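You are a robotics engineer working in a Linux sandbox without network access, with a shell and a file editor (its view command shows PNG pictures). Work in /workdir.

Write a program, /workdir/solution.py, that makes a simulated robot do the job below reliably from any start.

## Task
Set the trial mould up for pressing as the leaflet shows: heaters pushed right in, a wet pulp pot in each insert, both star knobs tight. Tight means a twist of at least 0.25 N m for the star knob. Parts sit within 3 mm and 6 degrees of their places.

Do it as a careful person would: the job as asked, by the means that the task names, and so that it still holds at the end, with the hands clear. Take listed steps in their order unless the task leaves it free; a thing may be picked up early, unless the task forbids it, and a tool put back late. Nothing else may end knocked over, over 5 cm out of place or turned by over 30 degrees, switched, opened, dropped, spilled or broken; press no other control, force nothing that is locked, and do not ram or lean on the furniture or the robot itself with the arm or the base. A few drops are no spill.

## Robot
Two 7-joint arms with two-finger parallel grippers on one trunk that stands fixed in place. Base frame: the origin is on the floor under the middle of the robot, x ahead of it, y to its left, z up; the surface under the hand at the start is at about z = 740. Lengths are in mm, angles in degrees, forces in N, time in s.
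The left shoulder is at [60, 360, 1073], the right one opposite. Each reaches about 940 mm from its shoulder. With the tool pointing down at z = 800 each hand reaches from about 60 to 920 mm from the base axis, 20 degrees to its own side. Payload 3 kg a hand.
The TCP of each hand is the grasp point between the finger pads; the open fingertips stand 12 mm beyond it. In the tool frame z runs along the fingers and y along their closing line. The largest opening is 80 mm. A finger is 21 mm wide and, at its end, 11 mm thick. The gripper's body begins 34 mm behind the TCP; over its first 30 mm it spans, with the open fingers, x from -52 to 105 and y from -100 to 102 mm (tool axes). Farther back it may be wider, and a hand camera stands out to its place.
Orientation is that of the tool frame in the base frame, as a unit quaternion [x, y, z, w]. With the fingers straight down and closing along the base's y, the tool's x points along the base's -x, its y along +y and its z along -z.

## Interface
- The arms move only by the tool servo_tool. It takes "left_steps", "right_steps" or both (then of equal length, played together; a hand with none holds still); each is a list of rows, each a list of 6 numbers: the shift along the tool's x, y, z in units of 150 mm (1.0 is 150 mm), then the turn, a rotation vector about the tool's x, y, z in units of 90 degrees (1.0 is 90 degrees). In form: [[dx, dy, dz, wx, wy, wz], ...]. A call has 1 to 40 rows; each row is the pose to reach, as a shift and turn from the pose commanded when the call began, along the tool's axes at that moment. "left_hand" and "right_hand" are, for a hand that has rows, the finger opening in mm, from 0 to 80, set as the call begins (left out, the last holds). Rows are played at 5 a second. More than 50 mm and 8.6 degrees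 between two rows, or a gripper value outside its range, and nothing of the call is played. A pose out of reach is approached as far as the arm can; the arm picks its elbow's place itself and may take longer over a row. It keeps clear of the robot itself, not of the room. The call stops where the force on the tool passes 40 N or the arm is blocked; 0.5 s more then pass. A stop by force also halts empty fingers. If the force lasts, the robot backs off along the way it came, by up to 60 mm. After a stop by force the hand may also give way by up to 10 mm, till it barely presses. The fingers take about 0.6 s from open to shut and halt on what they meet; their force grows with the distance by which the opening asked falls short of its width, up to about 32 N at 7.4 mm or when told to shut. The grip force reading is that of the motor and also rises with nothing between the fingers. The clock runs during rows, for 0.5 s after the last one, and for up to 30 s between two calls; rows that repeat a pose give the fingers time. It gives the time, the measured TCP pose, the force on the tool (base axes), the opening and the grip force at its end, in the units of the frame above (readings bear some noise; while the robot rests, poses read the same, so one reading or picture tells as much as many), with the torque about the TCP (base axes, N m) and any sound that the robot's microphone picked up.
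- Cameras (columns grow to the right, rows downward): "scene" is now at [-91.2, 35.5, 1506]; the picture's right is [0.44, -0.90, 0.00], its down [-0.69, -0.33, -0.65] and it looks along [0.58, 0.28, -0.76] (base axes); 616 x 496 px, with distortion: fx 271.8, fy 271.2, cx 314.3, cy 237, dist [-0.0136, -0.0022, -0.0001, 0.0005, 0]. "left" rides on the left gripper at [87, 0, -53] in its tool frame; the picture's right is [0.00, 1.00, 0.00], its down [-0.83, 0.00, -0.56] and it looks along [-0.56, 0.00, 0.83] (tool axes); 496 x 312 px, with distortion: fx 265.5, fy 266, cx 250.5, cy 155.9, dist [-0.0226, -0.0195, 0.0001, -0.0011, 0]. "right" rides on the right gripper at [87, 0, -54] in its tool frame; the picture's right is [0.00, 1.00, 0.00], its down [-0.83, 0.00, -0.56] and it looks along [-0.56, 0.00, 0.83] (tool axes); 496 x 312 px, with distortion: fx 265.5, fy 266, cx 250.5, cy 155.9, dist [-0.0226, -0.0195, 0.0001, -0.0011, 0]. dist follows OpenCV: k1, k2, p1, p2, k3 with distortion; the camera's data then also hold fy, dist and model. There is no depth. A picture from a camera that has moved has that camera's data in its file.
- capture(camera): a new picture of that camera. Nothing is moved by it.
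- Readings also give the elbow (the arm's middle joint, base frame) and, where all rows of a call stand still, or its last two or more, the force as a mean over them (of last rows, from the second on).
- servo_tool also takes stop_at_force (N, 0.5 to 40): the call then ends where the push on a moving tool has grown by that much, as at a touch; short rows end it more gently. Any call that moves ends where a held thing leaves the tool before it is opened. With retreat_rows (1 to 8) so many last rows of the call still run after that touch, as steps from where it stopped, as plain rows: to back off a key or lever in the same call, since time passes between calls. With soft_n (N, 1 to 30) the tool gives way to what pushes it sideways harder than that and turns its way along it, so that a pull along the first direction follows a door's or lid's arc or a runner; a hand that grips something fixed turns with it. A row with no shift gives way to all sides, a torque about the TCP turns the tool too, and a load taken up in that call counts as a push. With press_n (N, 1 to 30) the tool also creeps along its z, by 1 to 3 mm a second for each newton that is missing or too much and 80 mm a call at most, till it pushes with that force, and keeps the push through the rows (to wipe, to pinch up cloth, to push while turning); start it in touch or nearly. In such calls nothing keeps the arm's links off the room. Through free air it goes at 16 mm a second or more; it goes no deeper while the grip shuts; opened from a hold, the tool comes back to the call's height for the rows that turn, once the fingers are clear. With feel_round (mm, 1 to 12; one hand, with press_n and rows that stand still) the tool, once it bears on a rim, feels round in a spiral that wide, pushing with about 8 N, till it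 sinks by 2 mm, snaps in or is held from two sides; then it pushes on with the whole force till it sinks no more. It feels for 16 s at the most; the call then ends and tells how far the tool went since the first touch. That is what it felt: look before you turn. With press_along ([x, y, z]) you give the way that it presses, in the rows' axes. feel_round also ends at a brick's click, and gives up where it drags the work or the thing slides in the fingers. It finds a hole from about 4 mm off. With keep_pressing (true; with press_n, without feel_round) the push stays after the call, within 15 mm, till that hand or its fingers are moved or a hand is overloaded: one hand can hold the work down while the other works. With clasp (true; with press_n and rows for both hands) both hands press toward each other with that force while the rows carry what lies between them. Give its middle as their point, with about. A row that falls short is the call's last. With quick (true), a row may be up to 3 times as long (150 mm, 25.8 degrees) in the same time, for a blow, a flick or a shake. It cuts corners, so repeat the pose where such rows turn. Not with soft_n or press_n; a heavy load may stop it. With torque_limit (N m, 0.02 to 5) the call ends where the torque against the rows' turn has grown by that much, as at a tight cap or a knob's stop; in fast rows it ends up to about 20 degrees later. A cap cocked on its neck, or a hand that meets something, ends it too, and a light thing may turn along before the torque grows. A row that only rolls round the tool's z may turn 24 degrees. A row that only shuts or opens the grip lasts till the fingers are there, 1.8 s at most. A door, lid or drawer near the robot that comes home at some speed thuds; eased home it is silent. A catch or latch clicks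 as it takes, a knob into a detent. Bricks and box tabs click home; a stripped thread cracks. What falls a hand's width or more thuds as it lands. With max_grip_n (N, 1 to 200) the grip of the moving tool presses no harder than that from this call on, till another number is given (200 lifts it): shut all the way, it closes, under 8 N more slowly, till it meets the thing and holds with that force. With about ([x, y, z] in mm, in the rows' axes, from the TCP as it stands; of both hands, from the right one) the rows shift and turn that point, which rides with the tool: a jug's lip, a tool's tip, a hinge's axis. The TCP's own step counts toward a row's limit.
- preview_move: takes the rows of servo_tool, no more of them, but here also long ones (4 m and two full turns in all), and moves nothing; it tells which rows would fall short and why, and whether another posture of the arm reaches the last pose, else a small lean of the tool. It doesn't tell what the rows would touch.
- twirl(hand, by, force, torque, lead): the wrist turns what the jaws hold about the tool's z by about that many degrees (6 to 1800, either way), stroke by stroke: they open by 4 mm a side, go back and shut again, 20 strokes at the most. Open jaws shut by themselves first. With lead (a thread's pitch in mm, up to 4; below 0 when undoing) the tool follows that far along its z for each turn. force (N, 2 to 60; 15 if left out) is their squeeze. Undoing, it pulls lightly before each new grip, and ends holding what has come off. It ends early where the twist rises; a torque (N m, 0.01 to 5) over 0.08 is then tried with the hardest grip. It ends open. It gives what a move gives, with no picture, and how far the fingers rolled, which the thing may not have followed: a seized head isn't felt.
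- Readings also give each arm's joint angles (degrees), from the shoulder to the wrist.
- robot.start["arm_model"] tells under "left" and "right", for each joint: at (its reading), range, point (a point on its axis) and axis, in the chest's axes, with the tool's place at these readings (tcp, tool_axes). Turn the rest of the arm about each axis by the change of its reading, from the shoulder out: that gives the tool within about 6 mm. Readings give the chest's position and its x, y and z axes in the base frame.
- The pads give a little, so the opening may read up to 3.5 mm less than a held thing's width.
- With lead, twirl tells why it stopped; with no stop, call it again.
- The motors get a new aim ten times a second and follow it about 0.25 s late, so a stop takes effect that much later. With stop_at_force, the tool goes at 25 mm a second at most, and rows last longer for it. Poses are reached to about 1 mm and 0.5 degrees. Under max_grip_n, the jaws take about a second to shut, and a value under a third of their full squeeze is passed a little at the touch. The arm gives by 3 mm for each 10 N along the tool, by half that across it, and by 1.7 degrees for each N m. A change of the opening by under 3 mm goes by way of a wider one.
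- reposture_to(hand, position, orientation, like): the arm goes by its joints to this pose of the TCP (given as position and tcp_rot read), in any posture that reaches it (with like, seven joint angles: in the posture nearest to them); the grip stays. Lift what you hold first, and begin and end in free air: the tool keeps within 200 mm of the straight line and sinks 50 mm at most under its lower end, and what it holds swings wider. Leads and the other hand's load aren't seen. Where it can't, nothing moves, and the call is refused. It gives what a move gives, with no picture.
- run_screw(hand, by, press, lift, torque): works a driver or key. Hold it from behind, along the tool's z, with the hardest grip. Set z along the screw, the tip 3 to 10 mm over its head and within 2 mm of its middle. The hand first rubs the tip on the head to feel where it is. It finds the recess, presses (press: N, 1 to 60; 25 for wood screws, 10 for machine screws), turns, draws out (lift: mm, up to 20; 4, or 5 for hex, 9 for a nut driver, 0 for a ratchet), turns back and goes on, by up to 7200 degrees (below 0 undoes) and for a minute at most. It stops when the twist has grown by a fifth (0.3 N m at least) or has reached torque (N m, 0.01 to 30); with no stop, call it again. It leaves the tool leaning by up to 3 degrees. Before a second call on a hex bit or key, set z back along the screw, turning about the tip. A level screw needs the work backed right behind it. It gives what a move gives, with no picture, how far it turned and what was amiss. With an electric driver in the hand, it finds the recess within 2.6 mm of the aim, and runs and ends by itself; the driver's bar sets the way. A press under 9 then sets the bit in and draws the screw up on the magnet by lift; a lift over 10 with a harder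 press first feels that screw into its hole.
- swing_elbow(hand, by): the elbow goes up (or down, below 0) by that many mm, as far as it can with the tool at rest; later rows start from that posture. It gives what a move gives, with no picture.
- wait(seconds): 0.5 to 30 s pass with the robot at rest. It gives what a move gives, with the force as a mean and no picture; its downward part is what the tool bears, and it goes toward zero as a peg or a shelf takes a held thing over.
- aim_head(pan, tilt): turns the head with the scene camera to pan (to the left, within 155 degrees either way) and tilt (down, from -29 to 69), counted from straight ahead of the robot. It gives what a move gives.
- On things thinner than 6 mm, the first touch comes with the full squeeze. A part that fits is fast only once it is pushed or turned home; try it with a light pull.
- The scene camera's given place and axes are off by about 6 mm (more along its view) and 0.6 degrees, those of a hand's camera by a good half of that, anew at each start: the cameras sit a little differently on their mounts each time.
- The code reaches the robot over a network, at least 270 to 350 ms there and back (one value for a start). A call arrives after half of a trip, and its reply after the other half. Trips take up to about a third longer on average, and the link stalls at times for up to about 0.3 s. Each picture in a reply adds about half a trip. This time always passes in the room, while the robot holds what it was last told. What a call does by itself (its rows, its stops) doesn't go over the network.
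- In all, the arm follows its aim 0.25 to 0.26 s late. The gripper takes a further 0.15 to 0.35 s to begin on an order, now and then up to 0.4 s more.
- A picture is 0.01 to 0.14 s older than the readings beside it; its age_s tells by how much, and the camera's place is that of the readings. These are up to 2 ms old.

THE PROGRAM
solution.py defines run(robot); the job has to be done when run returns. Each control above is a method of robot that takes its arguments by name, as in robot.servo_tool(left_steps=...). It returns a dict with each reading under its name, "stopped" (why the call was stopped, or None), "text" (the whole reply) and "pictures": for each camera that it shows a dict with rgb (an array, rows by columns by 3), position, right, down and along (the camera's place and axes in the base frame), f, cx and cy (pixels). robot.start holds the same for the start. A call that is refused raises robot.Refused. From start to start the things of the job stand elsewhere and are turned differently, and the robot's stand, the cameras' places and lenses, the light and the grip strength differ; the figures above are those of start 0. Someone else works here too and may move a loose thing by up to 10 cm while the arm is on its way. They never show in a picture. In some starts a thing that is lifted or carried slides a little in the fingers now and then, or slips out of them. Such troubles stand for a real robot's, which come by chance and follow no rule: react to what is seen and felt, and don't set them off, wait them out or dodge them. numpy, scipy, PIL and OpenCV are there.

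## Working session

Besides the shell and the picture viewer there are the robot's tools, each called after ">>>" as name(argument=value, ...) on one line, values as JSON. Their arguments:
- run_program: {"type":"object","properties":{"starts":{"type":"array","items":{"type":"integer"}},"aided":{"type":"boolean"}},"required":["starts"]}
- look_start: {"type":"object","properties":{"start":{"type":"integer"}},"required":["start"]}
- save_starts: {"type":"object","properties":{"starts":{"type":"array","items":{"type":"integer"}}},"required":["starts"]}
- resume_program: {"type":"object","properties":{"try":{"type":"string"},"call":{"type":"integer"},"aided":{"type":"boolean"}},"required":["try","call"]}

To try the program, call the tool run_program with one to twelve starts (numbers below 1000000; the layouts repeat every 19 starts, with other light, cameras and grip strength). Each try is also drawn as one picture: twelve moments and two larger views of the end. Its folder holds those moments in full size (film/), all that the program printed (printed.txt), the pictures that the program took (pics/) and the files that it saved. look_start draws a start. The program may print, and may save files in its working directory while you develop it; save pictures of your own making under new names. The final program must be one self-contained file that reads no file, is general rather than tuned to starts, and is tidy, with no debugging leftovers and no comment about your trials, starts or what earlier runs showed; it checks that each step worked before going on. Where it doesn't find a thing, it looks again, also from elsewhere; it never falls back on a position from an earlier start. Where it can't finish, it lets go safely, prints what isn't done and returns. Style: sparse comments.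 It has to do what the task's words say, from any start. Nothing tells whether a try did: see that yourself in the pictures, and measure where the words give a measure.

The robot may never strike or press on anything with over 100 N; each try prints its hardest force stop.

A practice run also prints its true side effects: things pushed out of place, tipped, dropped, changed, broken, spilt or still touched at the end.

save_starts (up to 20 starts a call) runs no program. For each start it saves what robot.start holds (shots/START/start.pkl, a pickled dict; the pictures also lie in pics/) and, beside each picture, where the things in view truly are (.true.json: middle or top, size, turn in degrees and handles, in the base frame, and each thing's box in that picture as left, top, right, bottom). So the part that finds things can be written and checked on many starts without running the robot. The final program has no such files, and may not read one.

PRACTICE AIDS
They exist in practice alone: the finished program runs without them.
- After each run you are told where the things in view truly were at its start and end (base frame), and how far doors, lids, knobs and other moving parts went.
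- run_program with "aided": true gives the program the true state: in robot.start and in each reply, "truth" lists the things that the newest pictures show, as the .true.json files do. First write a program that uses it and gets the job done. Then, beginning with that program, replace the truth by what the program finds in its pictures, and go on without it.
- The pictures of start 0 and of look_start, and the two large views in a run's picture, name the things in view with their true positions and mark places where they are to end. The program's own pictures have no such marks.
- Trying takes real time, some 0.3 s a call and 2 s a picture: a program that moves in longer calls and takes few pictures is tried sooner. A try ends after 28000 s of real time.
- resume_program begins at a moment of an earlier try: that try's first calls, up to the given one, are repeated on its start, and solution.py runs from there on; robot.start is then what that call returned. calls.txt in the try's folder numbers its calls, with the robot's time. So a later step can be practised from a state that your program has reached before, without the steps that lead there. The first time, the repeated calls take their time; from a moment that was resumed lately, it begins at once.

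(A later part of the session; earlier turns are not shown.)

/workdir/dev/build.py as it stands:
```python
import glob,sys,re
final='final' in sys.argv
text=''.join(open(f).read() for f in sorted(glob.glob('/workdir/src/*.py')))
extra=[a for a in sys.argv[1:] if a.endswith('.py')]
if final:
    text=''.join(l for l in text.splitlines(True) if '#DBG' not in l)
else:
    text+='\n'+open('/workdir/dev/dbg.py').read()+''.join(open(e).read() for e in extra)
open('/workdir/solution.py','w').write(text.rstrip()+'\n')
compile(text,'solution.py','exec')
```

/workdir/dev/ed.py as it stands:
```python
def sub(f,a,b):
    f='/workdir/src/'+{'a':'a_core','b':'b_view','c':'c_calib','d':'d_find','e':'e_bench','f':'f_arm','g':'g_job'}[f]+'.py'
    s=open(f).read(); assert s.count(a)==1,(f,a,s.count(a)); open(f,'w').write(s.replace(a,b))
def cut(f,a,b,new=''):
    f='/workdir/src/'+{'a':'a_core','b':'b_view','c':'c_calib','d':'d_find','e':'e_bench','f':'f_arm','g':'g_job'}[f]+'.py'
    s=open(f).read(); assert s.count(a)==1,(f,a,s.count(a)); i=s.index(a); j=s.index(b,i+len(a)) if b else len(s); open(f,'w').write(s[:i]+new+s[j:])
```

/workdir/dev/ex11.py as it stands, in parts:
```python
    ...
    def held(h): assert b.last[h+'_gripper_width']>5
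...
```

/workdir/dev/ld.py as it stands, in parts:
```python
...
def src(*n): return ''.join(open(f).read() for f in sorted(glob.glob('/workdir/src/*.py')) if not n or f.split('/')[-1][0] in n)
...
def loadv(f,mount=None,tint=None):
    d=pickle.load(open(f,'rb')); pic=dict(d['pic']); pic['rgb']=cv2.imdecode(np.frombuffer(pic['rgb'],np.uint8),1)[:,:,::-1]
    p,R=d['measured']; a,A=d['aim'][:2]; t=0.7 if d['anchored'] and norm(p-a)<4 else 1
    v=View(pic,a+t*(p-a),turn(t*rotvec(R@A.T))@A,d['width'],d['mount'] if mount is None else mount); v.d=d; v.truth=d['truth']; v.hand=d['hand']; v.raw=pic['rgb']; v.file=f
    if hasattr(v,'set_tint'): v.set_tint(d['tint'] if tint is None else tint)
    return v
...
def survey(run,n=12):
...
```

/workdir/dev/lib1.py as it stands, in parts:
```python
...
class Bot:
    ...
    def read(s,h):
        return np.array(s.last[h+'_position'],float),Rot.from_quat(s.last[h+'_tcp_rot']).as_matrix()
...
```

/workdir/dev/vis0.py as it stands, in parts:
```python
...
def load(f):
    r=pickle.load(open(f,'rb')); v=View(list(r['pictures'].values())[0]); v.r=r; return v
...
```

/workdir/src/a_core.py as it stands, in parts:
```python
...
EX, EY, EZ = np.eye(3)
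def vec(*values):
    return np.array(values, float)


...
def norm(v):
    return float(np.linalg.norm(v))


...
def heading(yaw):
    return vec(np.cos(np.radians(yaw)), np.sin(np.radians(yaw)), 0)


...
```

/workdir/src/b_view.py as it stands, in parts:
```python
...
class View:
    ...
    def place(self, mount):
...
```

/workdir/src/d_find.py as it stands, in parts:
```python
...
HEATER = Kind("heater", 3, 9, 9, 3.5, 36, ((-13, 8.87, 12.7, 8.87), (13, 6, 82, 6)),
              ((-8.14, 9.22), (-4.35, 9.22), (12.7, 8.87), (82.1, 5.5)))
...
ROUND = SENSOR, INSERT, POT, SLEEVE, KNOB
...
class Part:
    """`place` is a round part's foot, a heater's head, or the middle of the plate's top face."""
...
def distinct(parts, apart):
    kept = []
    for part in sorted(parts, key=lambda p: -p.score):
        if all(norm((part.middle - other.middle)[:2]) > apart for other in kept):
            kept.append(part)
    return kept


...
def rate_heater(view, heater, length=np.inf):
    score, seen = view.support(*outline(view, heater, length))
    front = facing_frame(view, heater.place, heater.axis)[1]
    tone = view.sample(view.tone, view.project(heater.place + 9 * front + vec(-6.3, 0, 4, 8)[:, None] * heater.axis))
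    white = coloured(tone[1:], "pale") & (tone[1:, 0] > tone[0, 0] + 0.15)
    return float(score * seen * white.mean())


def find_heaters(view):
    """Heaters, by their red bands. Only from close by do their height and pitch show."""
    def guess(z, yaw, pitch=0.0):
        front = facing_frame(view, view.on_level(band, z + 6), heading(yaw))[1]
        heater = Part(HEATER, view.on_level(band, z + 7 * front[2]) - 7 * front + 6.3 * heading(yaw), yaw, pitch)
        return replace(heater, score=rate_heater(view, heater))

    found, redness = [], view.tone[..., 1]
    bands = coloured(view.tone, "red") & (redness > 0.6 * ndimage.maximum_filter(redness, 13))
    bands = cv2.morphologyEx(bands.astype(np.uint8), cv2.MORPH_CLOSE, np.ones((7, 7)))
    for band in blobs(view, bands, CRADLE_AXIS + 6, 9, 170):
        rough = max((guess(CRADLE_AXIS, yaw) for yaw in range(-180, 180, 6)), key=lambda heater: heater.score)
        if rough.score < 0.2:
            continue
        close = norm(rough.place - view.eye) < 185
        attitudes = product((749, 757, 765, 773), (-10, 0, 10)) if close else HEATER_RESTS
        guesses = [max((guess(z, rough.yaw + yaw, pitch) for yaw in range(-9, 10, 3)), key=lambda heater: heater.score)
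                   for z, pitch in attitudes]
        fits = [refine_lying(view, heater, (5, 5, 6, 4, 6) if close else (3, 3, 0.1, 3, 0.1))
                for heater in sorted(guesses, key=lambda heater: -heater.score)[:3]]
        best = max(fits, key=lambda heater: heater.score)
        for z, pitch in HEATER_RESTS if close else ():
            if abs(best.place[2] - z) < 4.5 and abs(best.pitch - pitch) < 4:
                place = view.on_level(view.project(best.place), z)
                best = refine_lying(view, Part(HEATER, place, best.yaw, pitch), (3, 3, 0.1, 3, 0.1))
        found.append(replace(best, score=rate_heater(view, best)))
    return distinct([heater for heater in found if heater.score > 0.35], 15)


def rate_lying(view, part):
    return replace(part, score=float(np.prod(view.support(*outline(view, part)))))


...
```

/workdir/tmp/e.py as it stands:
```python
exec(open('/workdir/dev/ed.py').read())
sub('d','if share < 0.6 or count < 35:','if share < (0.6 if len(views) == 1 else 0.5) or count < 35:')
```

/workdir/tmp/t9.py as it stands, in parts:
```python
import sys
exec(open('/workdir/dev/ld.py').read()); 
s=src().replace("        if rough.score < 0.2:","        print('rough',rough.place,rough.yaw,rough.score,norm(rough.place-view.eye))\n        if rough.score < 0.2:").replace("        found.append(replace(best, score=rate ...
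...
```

```bash
cd /workdir && ls tmp/*.py tmp/sv_* | head -80; cat > tmp/t10.py <<'EOF'
import sys
exec(open('/workdir/dev/ld.py').read())
s=src().replace("        best = max(fits, key=lambda heater: heater.score)\n","        best = max(fits, key=lambda heater: heater.score); FITS.append(fits)\n")
FITS=[]
exec(s)
np.set_printoptions(precision=1,suppress=True,linewidth=200)
rows=[]
for run in sys.argv[1:]:
    V,T=survey(run)
    H=[t for t in T if 'heater' in t['name'] and 'cradle' not in t['name'] and 'holder' not in t['name']]
    for v in V:
        FITS.clear(); find_heaters(v)
        for fits in FITS:
            if len(fits)!=2: continue
            hi,lo=sorted(fits,key=lambda f:-f.place[2])
            d=min(norm((hi.place+35*hi.axis-vec(*t['centre']))[:2]) for t in H)
            if d<12: rows.append((norm(hi.place-v.eye),hi.score,lo.score,rate_heater(v,hi),rate_heater(v,lo)))
    found=distinct([p for v in V for p in find_heaters(v)],24)[:3]
    print(run,[(round(p.place[2]),round(min(norm((p.place+35*p.axis-vec(*t['centre']))[:2]) for t in H))) for p in found],flush=True)
R=np.array(rows); print(len(R)); 
print('share diff pct',np.percentile(R[:,2]-R[:,1],[5,25,50,75,90,95,99,100]).round(2).tolist()); print('rate diff',np.percentile(R[:,4]-R[:,3],[5,25,50,75,90,95,99,100]).round(2).tolist())
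EOF
python3 tmp/t10.py 046_start76 046_start77 046_start78 046_start79 046_start80 046_start82 050_start83 050_start84 050_start85 050_start86 050_start87 050_start88 040_start62 040_start72 023_start32 023_start33 023_start35 023_start36 023_start37
```

```text
tmp/a1.py
tmp/a2.py
tmp/ba.py
tmp/ba2.py
tmp/ba3.py
tmp/e.py
tmp/e1.py
tmp/e2.py
tmp/f1.py
tmp/f2.py
tmp/f3.py
tmp/f4.py
tmp/f5.py
tmp/f6.py
tmp/f7.py
tmp/h1.py
tmp/h2.py
tmp/h3.py
tmp/h4.py
tmp/kin.py
tmp/l0.py
tmp/l1.py
tmp/l2.py
tmp/l3.py
tmp/l4.py
tmp/l5.py
tmp/l6.py
tmp/lanes.py
tmp/lay.py
tmp/p1.py
tmp/p2.py
tmp/p3.py
tmp/s1.py
tmp/s2.py
tmp/s3.py
tmp/show.py
tmp/slide.py
tmp/slips.py
tmp/smoke.py
tmp/t1.py
tmp/t10.py
tmp/t2.py
tmp/t3.py
tmp/t4.py
tmp/t5.py
tmp/t6.py
tmp/t7.py
tmp/t8.py
tmp/t9.py
tmp/trk.py
tmp/trk2.py
046_start76 [(764, 2), (749, 4), (749, 7)]
046_start77 [(764, 1), (764, 1), (764, 1)]
046_start78 [(764, 2), (764, 1), (764, 1)]
046_start79 [(749, 7), (764, 1), (764, 1)]
046_start80 [(764, 1), (764, 2), (764, 1)]
046_start82 [(764, 2), (764, 3), (749, 6)]
050_start83 [(764, 3), (764, 2), (764, 2)]
050_start84 [(764, 2), (764, 1), (749, 7)]
050_start85 [(764, 1), (764, 1), (764, 2)]
050_start86 [(764, 2), (764, 1), (764, 1)]
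050_start87 [(764, 2), (764, 0), (764, 1)]
050_start88 [(749, 3), (764, 2), (749, 5)]
040_start62 [(764, 2), (764, 2), (764, 1)]
040_start72 [(749, 3), (764, 1), (764, 1)]
023_start32 [(764, 2), (749, 4), (749, 6)]
023_start33 [(764, 2), (749, 3), (749, 5)]
Still running in the background as job /tmp/bash_jobs.1000/cb056c745cf1 (pid 3458).ls: cannot access 'tmp/sv_*': No such file or directory
```

```bash
tail -7 /tmp/bash_jobs.1000/cb056c745cf1/stdout; tail -3 /tmp/bash_jobs.1000/cb056c745cf1/stderr
```

```text
023_start33 [(764, 2), (749, 3), (749, 5)]
023_start35 [(764, 1), (764, 2), (749, 3)]
023_start36 [(764, 3), (764, 2), (764, 3)]
023_start37 [(764, 1), (764, 1), (764, 3)]
179
share diff pct [-0.15, -0.07, 0.0, 0.06, 0.1, 0.13, 0.17, 0.2]
rate diff [-0.14, -0.11, -0.07, -0.03, 0.0, 0.01, 0.03, 0.04]
ls: cannot access 'tmp/sv_*': No such file or directory
```

```bash
cd /workdir && cat > tmp/e1.py <<'EOF'
exec(open('/workdir/dev/ed.py').read())
sub('d','''        best = max(fits, key=lambda heater: heater.score)
''','''        best = max(fits, key=lambda fit: fit.score if close else rate_heater(view, fit) + 0.05 * (fit.place[2] > 756))
''')
EOF
python3 tmp/e1.py; cat > tmp/held.py <<'EOF'
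import sys
exec(open('/workdir/dev/ld.py').read()); exec(src())
np.set_printoptions(precision=1,suppress=True,linewidth=200)
K={k.name:k for k in ROUND}; K['heater']=HEATER
out=[]
for run in sorted(glob.glob('/workdir/runs/04[0-9]*')+glob.glob('/workdir/runs/05*')):
    prev=None
    for f in sorted(glob.glob(run+'/v*.pkl')):
        d=pickle.load(open(f,'rb'))
        if not d['load'] or d['load'] not in K or not d['truth']: prev=None; continue
        p,R=d['measured']; key=d['load'].split()[-1]
        c=[t for t in d['truth'] if key in t['name'] and 'cradle' not in t['name'] and norm(vec(*t['centre'])-p)<50]
        if not c: continue
        t=min(c,key=lambda t:norm(vec(*t['centre'])-p)); loc=(vec(*t['centre'])-p)@R
        if abs(d['aim'][0][2]-900)<1:
            out.append((f,d['load'],loc,t['tilt']))
            if prev is not None and (norm(loc-prev[0])>3 or abs(t['tilt']-prev[1])>3): print(f[14:],d['load'],prev[0],prev[1],'->',loc,t['tilt'])
        prev=loc,t['tilt']
pickle.dump(out,open('/workdir/tmp/held.pkl','wb')); print(len(out))
EOF
python3 tmp/held.py
```

```text
040_start62/v031.pkl sensor [-0.6 -1.3  9.3] 0 -> [-2.9  0.9 10.2] 0
040_start62/v039.pkl insert [-0.6  1.2 10.3] 0 -> [-0.2  0.7 13.7] 0
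040_start72/v144.pkl star knob [ 1.6 -0.1  5. ] 0 -> [-0.8 -0.4  6.8] 1
042_start35/v015.pkl sensor [ 2.1  0.4 18.6] 90 -> [ 2.3 -0.4 17.4] 40
042_start35/v084.pkl sleeve [-3.1  0.3 11.9] 0 -> [-0.8 -0.8 13.7] 0
043_start21/v017.pkl sensor [-9.9  0.5 14.1] 89 -> [-10.4  -0.1  15.1] 65
045_start26/v017.pkl sensor [-10.7   0.6  14.7] 90 -> [-10.5  -0.6  14.6] 66
046_start76/v027.pkl sensor [ 0.2 -0.3  9.2] 0 -> [0.2 0.1 9.1] 12
046_start77/v036.pkl insert [-0.2 -0.4  9.7] 0 -> [-1.2  0.4 16.4] 0
046_start79/v029.pkl sensor [ 1.7 -1.   8.3] 0 -> [ 1.8 -0.8  8. ] 12
046_start80/v039.pkl heater [-36.6  -0.3   4. ] 100 -> [-36.1   0.1   4.8] 90
046_start82/v099.pkl sensor [-0.6 -0.  11.5] 0 -> [-0.5 -0.1 10.7] 24
050_start84/v053.pkl heater [-36.5   1.1   2.9] 90 -> [-34.7   0.2   7.8] 83
050_start85/v030.pkl sensor [-12.8   0.2  14.4] 90 -> [-11.2   0.1  15. ] 66
050_start86/v064.pkl sleeve [-1.5  1.3 11.7] 0 -> [ 0.   0.3 14.2] 0
050_start87/v053.pkl pot [-1.4  0.3 16.5] 0 -> [ 0.1 -0.3 13.8] 0
198
```

```bash
cd /workdir && cat > tmp/held2.py <<'EOF'
import sys
exec(open('/workdir/dev/ld.py').read()); exec(src())
np.set_printoptions(precision=1,suppress=True,linewidth=200)
K={k.name:k for k in ROUND}
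def in_hand(view, part):
    """A held round part as the picture shows it: it may have slid or tilted between the pads."""
    ahead = heading(part.yaw)
    def moved(x, z, pitch):
        axis = replace(part, pitch=pitch).axis
        return rate_lying(view, replace(part, pitch=pitch, place=part.place + x * ahead + z * EZ + part.kind.grip * (part.axis - axis)))
    all_=[(moved(*c),c) for c in product(range(-6, 7, 2), range(-10, 9, 2), range(-24, 25, 6))]
    best,c=max(all_,key=lambda p:p[0].score)
    up,cu=max((a for a in all_ if a[1][2]==0),key=lambda p:p[0].score)
    return best,c,up,cu
for f,load,loc,tilt in pickle.load(open('tmp/held.pkl','rb')):
    if load not in K or (tilt>3 and load=='sensor'): continue
    if '050_' not in f and '046_start77' not in f and '046_start76' not in f: continue
    v=loadv(f); k=K[load]; yaw=v.d['aim'][2]
    part=Part(k,v.tcp-k.grip*EZ,yaw)
    t=time.time(); best,c,up,cu=in_hand(v,part)
    print(f[14:],load[:6].ljust(6),'true',np.array([-loc[0],-(loc[2]+k.height/2-k.grip)]),tilt,'best',c,round(best.score,2),'up',cu[:2],round(up.score,2),round(time.time()-t,1),flush=True)
EOF
python3 tmp/held2.py | sort -k2,2 -s
```

```text
046_start76/v031.pkl insert true [1.1 0.1] 0 best (6, -4, 0) 0.44 up (6, -4) 0.44 1.2
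046_start76/v035.pkl insert true [ 1.1 -0.1] 0 best (4, -4, 0) 0.42 up (4, -4) 0.42 1.2
046_start76/v039.pkl insert true [-0.1 -0.4] 0 best (6, -4, 0) 0.42 up (6, -4) 0.42 1.4
046_start76/v043.pkl pot    true [ 0.3 -0.5] 0 best (0, 0, 0) 0.53 up (0, 0) 0.53 1.4
046_start76/v047.pkl pot    true [1.5 0.2] 0 best (2, -2, 0) 0.61 up (2, -2) 0.61 1.0
046_start76/v051.pkl pot    true [1.3 0.8] 0 best (0, 0, 0) 0.63 up (0, 0) 0.63 1.0
046_start76/v055.pkl sleeve true [ 1.5 -0.8] 0 best (6, -6, 6) 0.63 up (4, -4) 0.61 1.0
046_start76/v059.pkl sleeve true [1.  0.8] 0 best (4, -4, 0) 0.62 up (4, -4) 0.62 1.0Traceback (most recent call last):
  File "/workdir/tmp/held2.py", line 20, in <module>
    t=time.time(); best,c,up,cu=in_hand(v,part)
                                ~~~~~~~^^^^^^^^
  File "/workdir/tmp/held2.py", line 11, in in_hand
    all_=[(moved(*c),c) for c in product(range(-6, 7, 2), range(-10, 9, 2), range(-24, 25, 6))]
           ~~~~~^^^^
  File "/workdir/tmp/held2.py", line 10, in moved
    return rate_lying(view, replace(part, pitch=pitch, place=part.place + x * ahead + z * EZ + part.kind.grip * (part.axis - axis)))
  File "<string>", line 606, in rate_lying
  File "<string>", line 541, in outline
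IndexError: tuple index out of range
```

```bash
cd /workdir && python3 dev/build.py && cp -r src old/src_052 && cat tmp/smoke.py | head -20; python3 -m pyflakes solution.py 2>/dev/null | head
```

```text
import sys
exec(open('/workdir/dev/ld.py').read()); exec(src())
class R:
    class Refused(Exception): pass
    start={'left_position':[392,650,980],'left_tcp_rot':[0,1,0,0],'left_joint angles':[0]*7,'left_gripper_width':80,'right_position':[400,-500,980],'right_tcp_rot':[0,1,0,0],'right_joint angles':[0]*7,'right_gripper_width':80}
np.set_printoptions(precision=0,suppress=True,linewidth=200)
for run in sys.argv[1:]:
    V,T=survey(run)
    j=Job(R); t=time.time()
    j.bench.locate_base(V); j.bench.rebuild(V)
    print(run,'rebuild',round(time.time()-t,1),j.base.centre,len(j.bench.parts))
    for y in POCKETS:
        x, across, _ = (j.base.local(j.bench.clutter) - y * EY).T
        print(' jut',y,len(across[(x > LANE_START - 14) & (x < -88) & (abs(across) < 25)]),end='')
    print()
    for p in j.bench.parts:
        t=time.time(); c,arm,g=j.best_grasp([p])
        if c>12 or p.kind is PLATE:
            print('  ',p.kind.name,p.place,round(p.yaw),round(p.pitch,1),round(p.roll,1),'cost',round(c),arm and arm.name,g and g.pose,g and g.level,round(time.time()-t,2))
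        if g and c>=60 and not p.tipped:
```

>>> run_program(starts=[89,90,92,93,94,101], aided=true)

```text
start 89: the program ran to its end; ended at 1308 s after 404 calls; force stops 0; side effects: none; picture: runs/052_start89/film.png
truly, at the start (base frame, mm): cartridge heater middle [343.0, 37.0, 764.0], turned -73.0 degrees; cavity insert middle [356.0, 238.0, 760.0], turned 99.0 degrees; wet pulp pot middle [401.0, 321.0, 756.0], turned -122.0 degrees; cartridge heater middle [360.0, -18.0, 764.0], turned -73.0 degrees; cavity insert middle [319.0, 443.0, 760.0], turned 178.0 degrees; wet pulp pot middle [451.0, 476.0, 756.0], turned -111.0 degrees; cartridge heater middle [377.0, -74.0, 764.0], turned -73.0 degrees; cavity insert middle [339.0, 536.0, 760.0], turned -123.0 degrees; wet pulp pot middle [464.0, 605.0, 756.0], turned 138.0 degrees; heat sensor middle [663.0, -324.0, 759.0], turned 37.0 degrees; punch plate middle [647.0, 513.0, 760.0], turned -76.0 degrees; stop sleeve middle [633.0, -63.0, 758.0], turned -179.0 degrees; stop sleeve middle [607.0, -5.0, 758.0], turned 21.0 degrees; star knob middle [497.0, -315.0, 749.0], turned -172.0 degrees; star knob middle [704.0, -148.0, 749.0], turned 87.0 degrees; white sensor block middle [395.0, -260.0, 749.0], turned -90.0 degrees
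truly, at the end (base frame, mm): cartridge heater middle [477.0, 214.0, 764.0], turned -90.0 degrees; cavity insert middle [505.0, 87.0, 800.0], turned 145.0 degrees; wet pulp pot middle [505.0, 86.0, 810.0], turned -127.0 degrees; cartridge heater middle [477.0, 150.0, 764.0], turned -90.0 degrees; cavity insert middle [506.0, 214.0, 800.0], turned 178.0 degrees; wet pulp pot middle [506.0, 150.0, 810.0], turned -106.0 degrees; cartridge heater middle [477.0, 86.0, 764.0], turned -90.0 degrees; cavity insert middle [505.0, 150.0, 800.0], turned -122.0 degrees; wet pulp pot middle [506.0, 214.0, 810.0], turned 138.0 degrees; heat sensor middle [466.0, 119.0, 800.0], turned 36.0 degrees; punch plate middle [505.0, 150.0, 818.0], turned -90.0 degrees; stop sleeve middle [505.0, 41.0, 810.0], turned -179.0 degrees; stop sleeve middle [505.0, 260.0, 810.0], turned 109.0 degrees; star knob middle [505.0, 40.0, 846.0], turned -157.0 degrees; star knob middle [505.0, 260.0, 846.0], turned 104.0 degrees; white sensor block middle [395.0, -260.0, 749.0], turned -90.0 degrees
588 SB the pot slipped from the fingers
The mould is set up for pressing.

start 90: the program ran to its end; ended at 1343 s after 421 calls; force stops 0; side effects: none; picture: runs/052_start90/film.png
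truly, at the start (base frame, mm): cartridge heater middle [383.0, -120.0, 764.0], turned -99.0 degrees; cavity insert middle [380.0, 323.0, 760.0], turned -76.0 degrees; wet pulp pot middle [353.0, 207.0, 756.0], turned -94.0 degrees; cartridge heater middle [374.0, -177.0, 764.0], turned -99.0 degrees; cavity insert middle [325.0, 413.0, 760.0], turned -56.0 degrees; wet pulp pot middle [422.0, 396.0, 756.0], turned -93.0 degrees; cartridge heater middle [365.0, -234.0, 764.0], turned -99.0 degrees; cavity insert middle [347.0, 590.0, 760.0], turned -94.0 degrees; wet pulp pot middle [463.0, 557.0, 756.0], turned 6.0 degrees; heat sensor middle [691.0, -183.0, 759.0], turned -20.0 degrees; punch plate middle [626.0, 475.0, 763.0], turned -123.0 degrees; stop sleeve middle [542.0, -114.0, 758.0], turned 56.0 degrees; stop sleeve middle [521.0, -249.0, 758.0], turned -147.0 degrees; star knob middle [395.0, -391.0, 749.0], turned 7.0 degrees; star knob middle [752.0, -325.0, 749.0], turned -35.0 degrees; white sensor block middle [395.0, -310.0, 749.0], turned -90.0 degrees
truly, at the end (base frame, mm): cartridge heater middle [477.0, 164.0, 764.0], turned -90.0 degrees; cavity insert middle [505.0, 100.0, 800.0], turned -76.0 degrees; wet pulp pot middle [505.0, 36.0, 810.0], turned 165.0 degrees; cartridge heater middle [477.0, 100.0, 764.0], turned -90.0 degrees; cavity insert middle [505.0, 164.0, 800.0], turned -66.0 degrees; wet pulp pot middle [505.0, 100.0, 810.0], turned -95.0 degrees; cartridge heater middle [477.0, 36.0, 764.0], turned -90.0 degrees; cavity insert middle [505.0, 36.0, 800.0], turned -98.0 degrees; wet pulp pot middle [506.0, 164.0, 810.0], turned 6.0 degrees; heat sensor middle [466.0, 69.0, 800.0], turned -11.0 degrees; punch plate middle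 [505.0, 100.0, 818.0], turned -90.0 degrees; stop sleeve middle [505.0, 211.0, 810.0], turned 54.0 degrees; stop sleeve middle [505.0, -10.0, 810.0], turned -147.0 degrees; star knob middle [505.0, -10.0, 846.0], turned 14.0 degrees; star knob middle [505.0, 210.0, 846.0], turned -20.0 degrees; white sensor block middle [395.0, -310.0, 749.0], turned -90.0 degrees
405 SB the insert slipped from the fingers
550 SB the pot slipped from the fingers
831 SB grasp failed
842 SB grasp failed
1330 SB a sensor isn't seen in its seat any more
The mould is set up for pressing.

start 92: the program ran to its end; ended at 1224 s after 393 calls; force stops 0; side effects: none; picture: runs/052_start92/film.png
truly, at the start (base frame, mm): cartridge heater middle [399.0, -58.0, 764.0], turned -103.0 degrees; cavity insert middle [336.0, 330.0, 760.0], turned -113.0 degrees; wet pulp pot middle [463.0, 352.0, 756.0], turned -136.0 degrees; cartridge heater middle [385.0, -115.0, 764.0], turned -103.0 degrees; cavity insert middle [337.0, 440.0, 760.0], turned 22.0 degrees; wet pulp pot middle [476.0, 438.0, 756.0], turned -64.0 degrees; cartridge heater middle [372.0, -171.0, 764.0], turned -103.0 degrees; cavity insert middle [476.0, 523.0, 760.0], turned 83.0 degrees; wet pulp pot middle [486.0, 650.0, 756.0], turned 76.0 degrees; heat sensor middle [438.0, -366.0, 759.0], turned -95.0 degrees; punch plate middle [618.0, 127.0, 760.0], turned -88.0 degrees; stop sleeve middle [676.0, -185.0, 758.0], turned 128.0 degrees; stop sleeve middle [555.0, -195.0, 758.0], turned -107.0 degrees; star knob middle [470.0, -309.0, 749.0], turned 104.0 degrees; star knob middle [616.0, -124.0, 749.0], turned -140.0 degrees; mould base middle [505.0, 150.0, 794.0], turned -90.0 degrees
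truly, at the end (base frame, mm): cartridge heater middle [477.0, 150.0, 764.0], turned -90.0 degrees; cavity insert middle [505.0, 214.0, 800.0], turned -113.0 degrees; wet pulp pot middle [506.0, 86.0, 810.0], turned -136.0 degrees; cartridge heater middle [477.0, 86.0, 764.0], turned -90.0 degrees; cavity insert middle [506.0, 150.0, 800.0], turned 22.0 degrees; wet pulp pot middle [505.0, 150.0, 810.0], turned -70.0 degrees; cartridge heater middle [477.0, 214.0, 764.0], turned -90.0 degrees; cavity insert middle [505.0, 85.0, 800.0], turned 113.0 degrees; wet pulp pot middle [505.0, 214.0, 810.0], turned 75.0 degrees; heat sensor middle [466.0, 118.0, 800.0], turned -97.0 degrees; punch plate middle [505.0, 150.0, 818.0], turned -90.0 degrees; stop sleeve middle [506.0, 260.0, 810.0], turned 128.0 degrees; stop sleeve middle [505.0, 40.0, 810.0], turned -107.0 degrees; star knob middle [505.0, 40.0, 846.0], turned 94.0 degrees; star knob middle [505.0, 260.0, 846.0], turned -119.0 degrees; white sensor block middle [395.0, -260.0, 749.0], turned -90.0 degrees
477 SB the pot slipped from the fingers
1200 SB a sensor isn't seen in its seat any more
1205 SB a sensor isn't seen in its seat any more
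1210 SB a sensor isn't seen in its seat any more
1212 SB a sensor isn't seen in its seat any more
The mould is set up for pressing.

start 93: the program ran to its end; ended at 1145 s after 340 calls; force stops 0; side effects: none; picture: runs/052_start93/film.png
truly, at the start (base frame, mm): cartridge heater middle [404.0, 98.0, 764.0], turned -86.0 degrees; cavity insert middle [431.0, 392.0, 760.0], turned -17.0 degrees; wet pulp pot middle [427.0, 306.0, 756.0], turned -139.0 degrees; cartridge heater middle [408.0, 40.0, 764.0], turned -86.0 degrees; cavity insert middle [380.0, 528.0, 760.0], turned -90.0 degrees; wet pulp pot middle [580.0, 423.0, 756.0], turned 6.0 degrees; cartridge heater middle [412.0, -18.0, 764.0], turned -86.0 degrees; cavity insert middle [393.0, 677.0, 760.0], turned 157.0 degrees; wet pulp pot middle [537.0, 575.0, 756.0], turned 133.0 degrees; heat sensor middle [784.0, -76.0, 759.0], turned 117.0 degrees; punch plate middle [653.0, 639.0, 766.0], turned 93.0 degrees; stop sleeve middle [637.0, -73.0, 758.0], turned 24.0 degrees; stop sleeve middle [539.0, -297.0, 758.0], turned -39.0 degrees; star knob middle [562.0, -180.0, 749.0], turned -94.0 degrees; star knob middle [577.0, -107.0, 749.0], turned -53.0 degrees; mould base middle [555.0, 200.0, 794.0], turned -90.0 degrees
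truly, at the end (base frame, mm): cartridge heater middle [527.0, 264.0, 764.0], turned -90.0 degrees; cavity insert middle [555.0, 200.0, 800.0], turned -16.0 degrees; wet pulp pot middle [555.0, 263.0, 810.0], turned -89.0 degrees; cartridge heater middle [527.0, 200.0, 764.0], turned -90.0 degrees; cavity insert middle [555.0, 264.0, 800.0], turned -84.0 degrees; wet pulp pot middle [555.0, 135.0, 810.0], turned 6.0 degrees; cartridge heater middle [527.0, 136.0, 764.0], turned -90.0 degrees; cavity insert middle [555.0, 136.0, 800.0], turned 157.0 degrees; wet pulp pot middle [555.0, 199.0, 810.0], turned 113.0 degrees; heat sensor middle [516.0, 168.0, 800.0], turned 126.0 degrees; punch plate middle [555.0, 200.0, 818.0], turned 90.0 degrees; stop sleeve middle [555.0, 310.0, 810.0], turned 36.0 degrees; stop sleeve middle [555.0, 90.0, 810.0], turned -42.0 degrees; star knob middle [555.0, 310.0, 846.0], turned -75.0 degrees; star knob middle [555.0, 90.0, 846.0], turned -39.0 degrees; white sensor block middle [445.0, -210.0, 749.0], turned -90.0 degrees
The mould is set up for pressing.

start 94: the program crashed; ended at 967 s after 392 calls; force stops 0; side effects: none; picture: runs/052_start94/film.png
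truly, at the start (base frame, mm): cartridge heater middle [495.0, 45.0, 764.0], turned -68.0 degrees; cavity insert middle [411.0, 434.0, 760.0], turned -1.0 degrees; wet pulp pot middle [510.0, 429.0, 756.0], turned -120.0 degrees; cartridge heater middle [516.0, -9.0, 764.0], turned -68.0 degrees; cavity insert middle [398.0, 513.0, 760.0], turned -28.0 degrees; wet pulp pot middle [501.0, 549.0, 756.0], turned -99.0 degrees; cartridge heater middle [538.0, -63.0, 764.0], turned -68.0 degrees; cavity insert middle [383.0, 669.0, 760.0], turned 38.0 degrees; wet pulp pot middle [506.0, 689.0, 756.0], turned -164.0 degrees; heat sensor middle [456.0, 131.0, 759.0], turned -162.0 degrees; punch plate middle [685.0, 612.0, 765.0], turned 43.0 degrees; stop sleeve middle [670.0, 227.0, 758.0], turned 4.0 degrees; stop sleeve middle [655.0, -118.0, 758.0], turned -177.0 degrees; star knob middle [521.0, -164.0, 749.0], turned 146.0 degrees; star knob middle [715.0, -193.0, 749.0], turned -29.0 degrees; mould base middle [555.0, 250.0, 794.0], turned -90.0 degrees
truly, at the end (base frame, mm): cartridge heater middle [527.0, 314.0, 764.0], turned -90.0 degrees; cavity insert middle [555.0, 186.0, 800.0], turned -1.0 degrees; wet pulp pot middle [510.0, 429.0, 756.0], turned -120.0 degrees; cartridge heater middle [527.0, 250.0, 764.0], turned -90.0 degrees; cavity insert middle [555.0, 250.0, 800.0], turned -28.0 degrees; wet pulp pot middle [501.0, 549.0, 756.0], turned -99.0 degrees; cartridge heater middle [527.0, 186.0, 764.0], turned -90.0 degrees; cavity insert middle [408.0, 624.0, 760.0], turned 33.0 degrees; heat sensor middle [516.0, 218.0, 800.0], turned -126.0 degrees; punch plate middle [685.0, 612.0, 765.0], turned 43.0 degrees; stop sleeve middle [670.0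, 227.0, 758.0], turned 4.0 degrees; stop sleeve middle [655.0, -118.0, 758.0], turned -177.0 degrees; star knob middle [521.0, -164.0, 749.0], turned 146.0 degrees; star knob middle [715.0, -193.0, 749.0], turned -29.0 degrees; white plate rest middle [661.0, 577.0, 758.0], turned -101.0 degrees; mould base middle [555.0, 250.0, 794.0], turned -90.0 degrees
130 SB the heater slipped from the fingers
241 SB the heater slipped from the fingers
431 SB grasp failed
443 SB grasp failed
481 SB grasp failed
496 SB grasp failed
505 SB the heater can't be taken up
604 SB grasp failed
637 SB grasp failed
794 SB the insert slipped from the fingers
967 SB the insert slipped from the fingers
Traceback (most recent call last):
  File "solution.py", line 1848, in persist
    return step(*arguments, again)
  File "solution.py", line 1819, in advance
    arm = self.fit_heater(seat) if kind is HEATER else self.fit_knob() if kind is KNOB else self.fit_upright(kind)
                                                                                            ~~~~~~~~~~~~~~~~^^^^^^
  File "solution.py", line 1747, in fit_upright
    arm, home = self.present(kind)
                ~~~~~~~~~~~~^^^^^^
  File "solution.py", line 1652, in present
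    self.travel(arm, np.r_[at_height(self.seating(arm, arm.load), 900), self.work_yaw(arm, kind), 0, 0])
    ~~~~~~~~~~~^^^^^^^^^^^^^^^^^^^^^^^^^^^^^^^^^^^^^^^^^^^^^^^^^^^^^^^^^^^^^^^^^^^^^^^^^^^^^^^^^^^^^^^^^
  File "solution.py", line 1408, in travel
    arm.move(arm.line(route[0], 25) + list(route[1:]) + arm.line(pose, 28, start=route[-1]), opening)
    ~~~~~~~~^^^^^^^^^^^^^^^^^^^^^^^^^^^^^^^^^^^^^^^^^^^^^^^^^^^^^^^^^^^^^^^^^^^^^^^^^^^^^^^^^^^^^^^^^
  File "solution.py", line 1241, in move
    stopped = self.play(poses, opening)
  File "solution.py", line 1227, in play
    stopped = self.took(reply, batch[-1])
  File "solution.py", line 1215, in took
    self.check_load()
    ~~~~~~~~~~~~~~~^^
  File "solution.py", line 1238, in check_load
    raise Setback(f"the {kind.name} slipped from the fingers")
<run_path>.Setback: the insert slipped from the fingers

During handling of the above exception, another exception occurred:

Traceback (most recent call last):
  File "solution.py", line 1859, in run
    trouble = job.persist(job.advance, kind)
  File "solution.py", line 1851, in persist
    DBG.setback(setback)  #DBG
    ~~~~~~~~~~~^^^^^^^^^
  File "solution.py", line 1891, in setback
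    if s.budget<0: raise RuntimeError('dev budget')
                   ^^^^^^^^^^^^^^^^^^^^^^^^^^^^^^^^
RuntimeError: dev budget

start 101: the program ran to its end; ended at 1236 s after 412 calls; force stops 0; side effects: none; picture: runs/052_start101/film.png
truly, at the start (base frame, mm): cartridge heater middle [444.0, 146.0, 764.0], turned -76.0 degrees; cavity insert middle [419.0, 540.0, 760.0], turned -98.0 degrees; wet pulp pot middle [496.0, 412.0, 756.0], turned 144.0 degrees; cartridge heater middle [458.0, 89.0, 764.0], turned -76.0 degrees; cavity insert middle [478.0, 690.0, 760.0], turned 175.0 degrees; wet pulp pot middle [578.0, 707.0, 756.0], turned 32.0 degrees; cartridge heater middle [471.0, 33.0, 764.0], turned -76.0 degrees; cavity insert middle [426.0, 789.0, 760.0], turned -55.0 degrees; wet pulp pot middle [612.0, 793.0, 756.0], turned 64.0 degrees; heat sensor middle [758.0, -111.0, 759.0], turned -64.0 degrees; punch plate middle [721.0, 687.0, 767.0], turned -86.0 degrees; stop sleeve middle [789.0, 339.0, 758.0], turned 169.0 degrees; stop sleeve middle [472.0, -160.0, 758.0], turned -33.0 degrees; star knob middle [644.0, -20.0, 749.0], turned 81.0 degrees; star knob middle [748.0, 42.0, 749.0], turned 50.0 degrees; mould base middle [605.0, 350.0, 794.0], turned -90.0 degrees
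truly, at the end (base frame, mm): cartridge heater middle [577.0, 414.0, 764.0], turned -90.0 degrees; cavity insert middle [605.0, 286.0, 800.0], turned -99.0 degrees; wet pulp pot middle [605.0, 414.0, 810.0], turned -135.0 degrees; cartridge heater middle [577.0, 350.0, 764.0], turned -90.0 degrees; cavity insert middle [605.0, 350.0, 800.0], turned 172.0 degrees; wet pulp pot middle [605.0, 285.0, 810.0], turned 32.0 degrees; cartridge heater middle [577.0, 286.0, 764.0], turned -90.0 degrees; cavity insert middle [605.0, 414.0, 800.0], turned -56.0 degrees; wet pulp pot middle [605.0, 350.0, 810.0], turned 65.0 degrees; heat sensor middle [566.0, 318.0, 800.0], turned -54.0 degrees; punch plate middle [605.0, 350.0, 818.0], turned -90.0 degrees; stop sleeve middle [605.0, 460.0, 810.0], turned 78.0 degrees; stop sleeve middle [605.0, 240.0, 810.0], turned -33.0 degrees; star knob middle [605.0, 240.0, 846.0], turned 88.0 degrees; star knob middle [605.0, 460.0, 846.0], turned 63.0 degrees; white plate rest middle [721.0, 687.0, 758.0], turned -86.0 degrees
219 SB the heater doesn't find its bore
The mould is set up for pressing.
```

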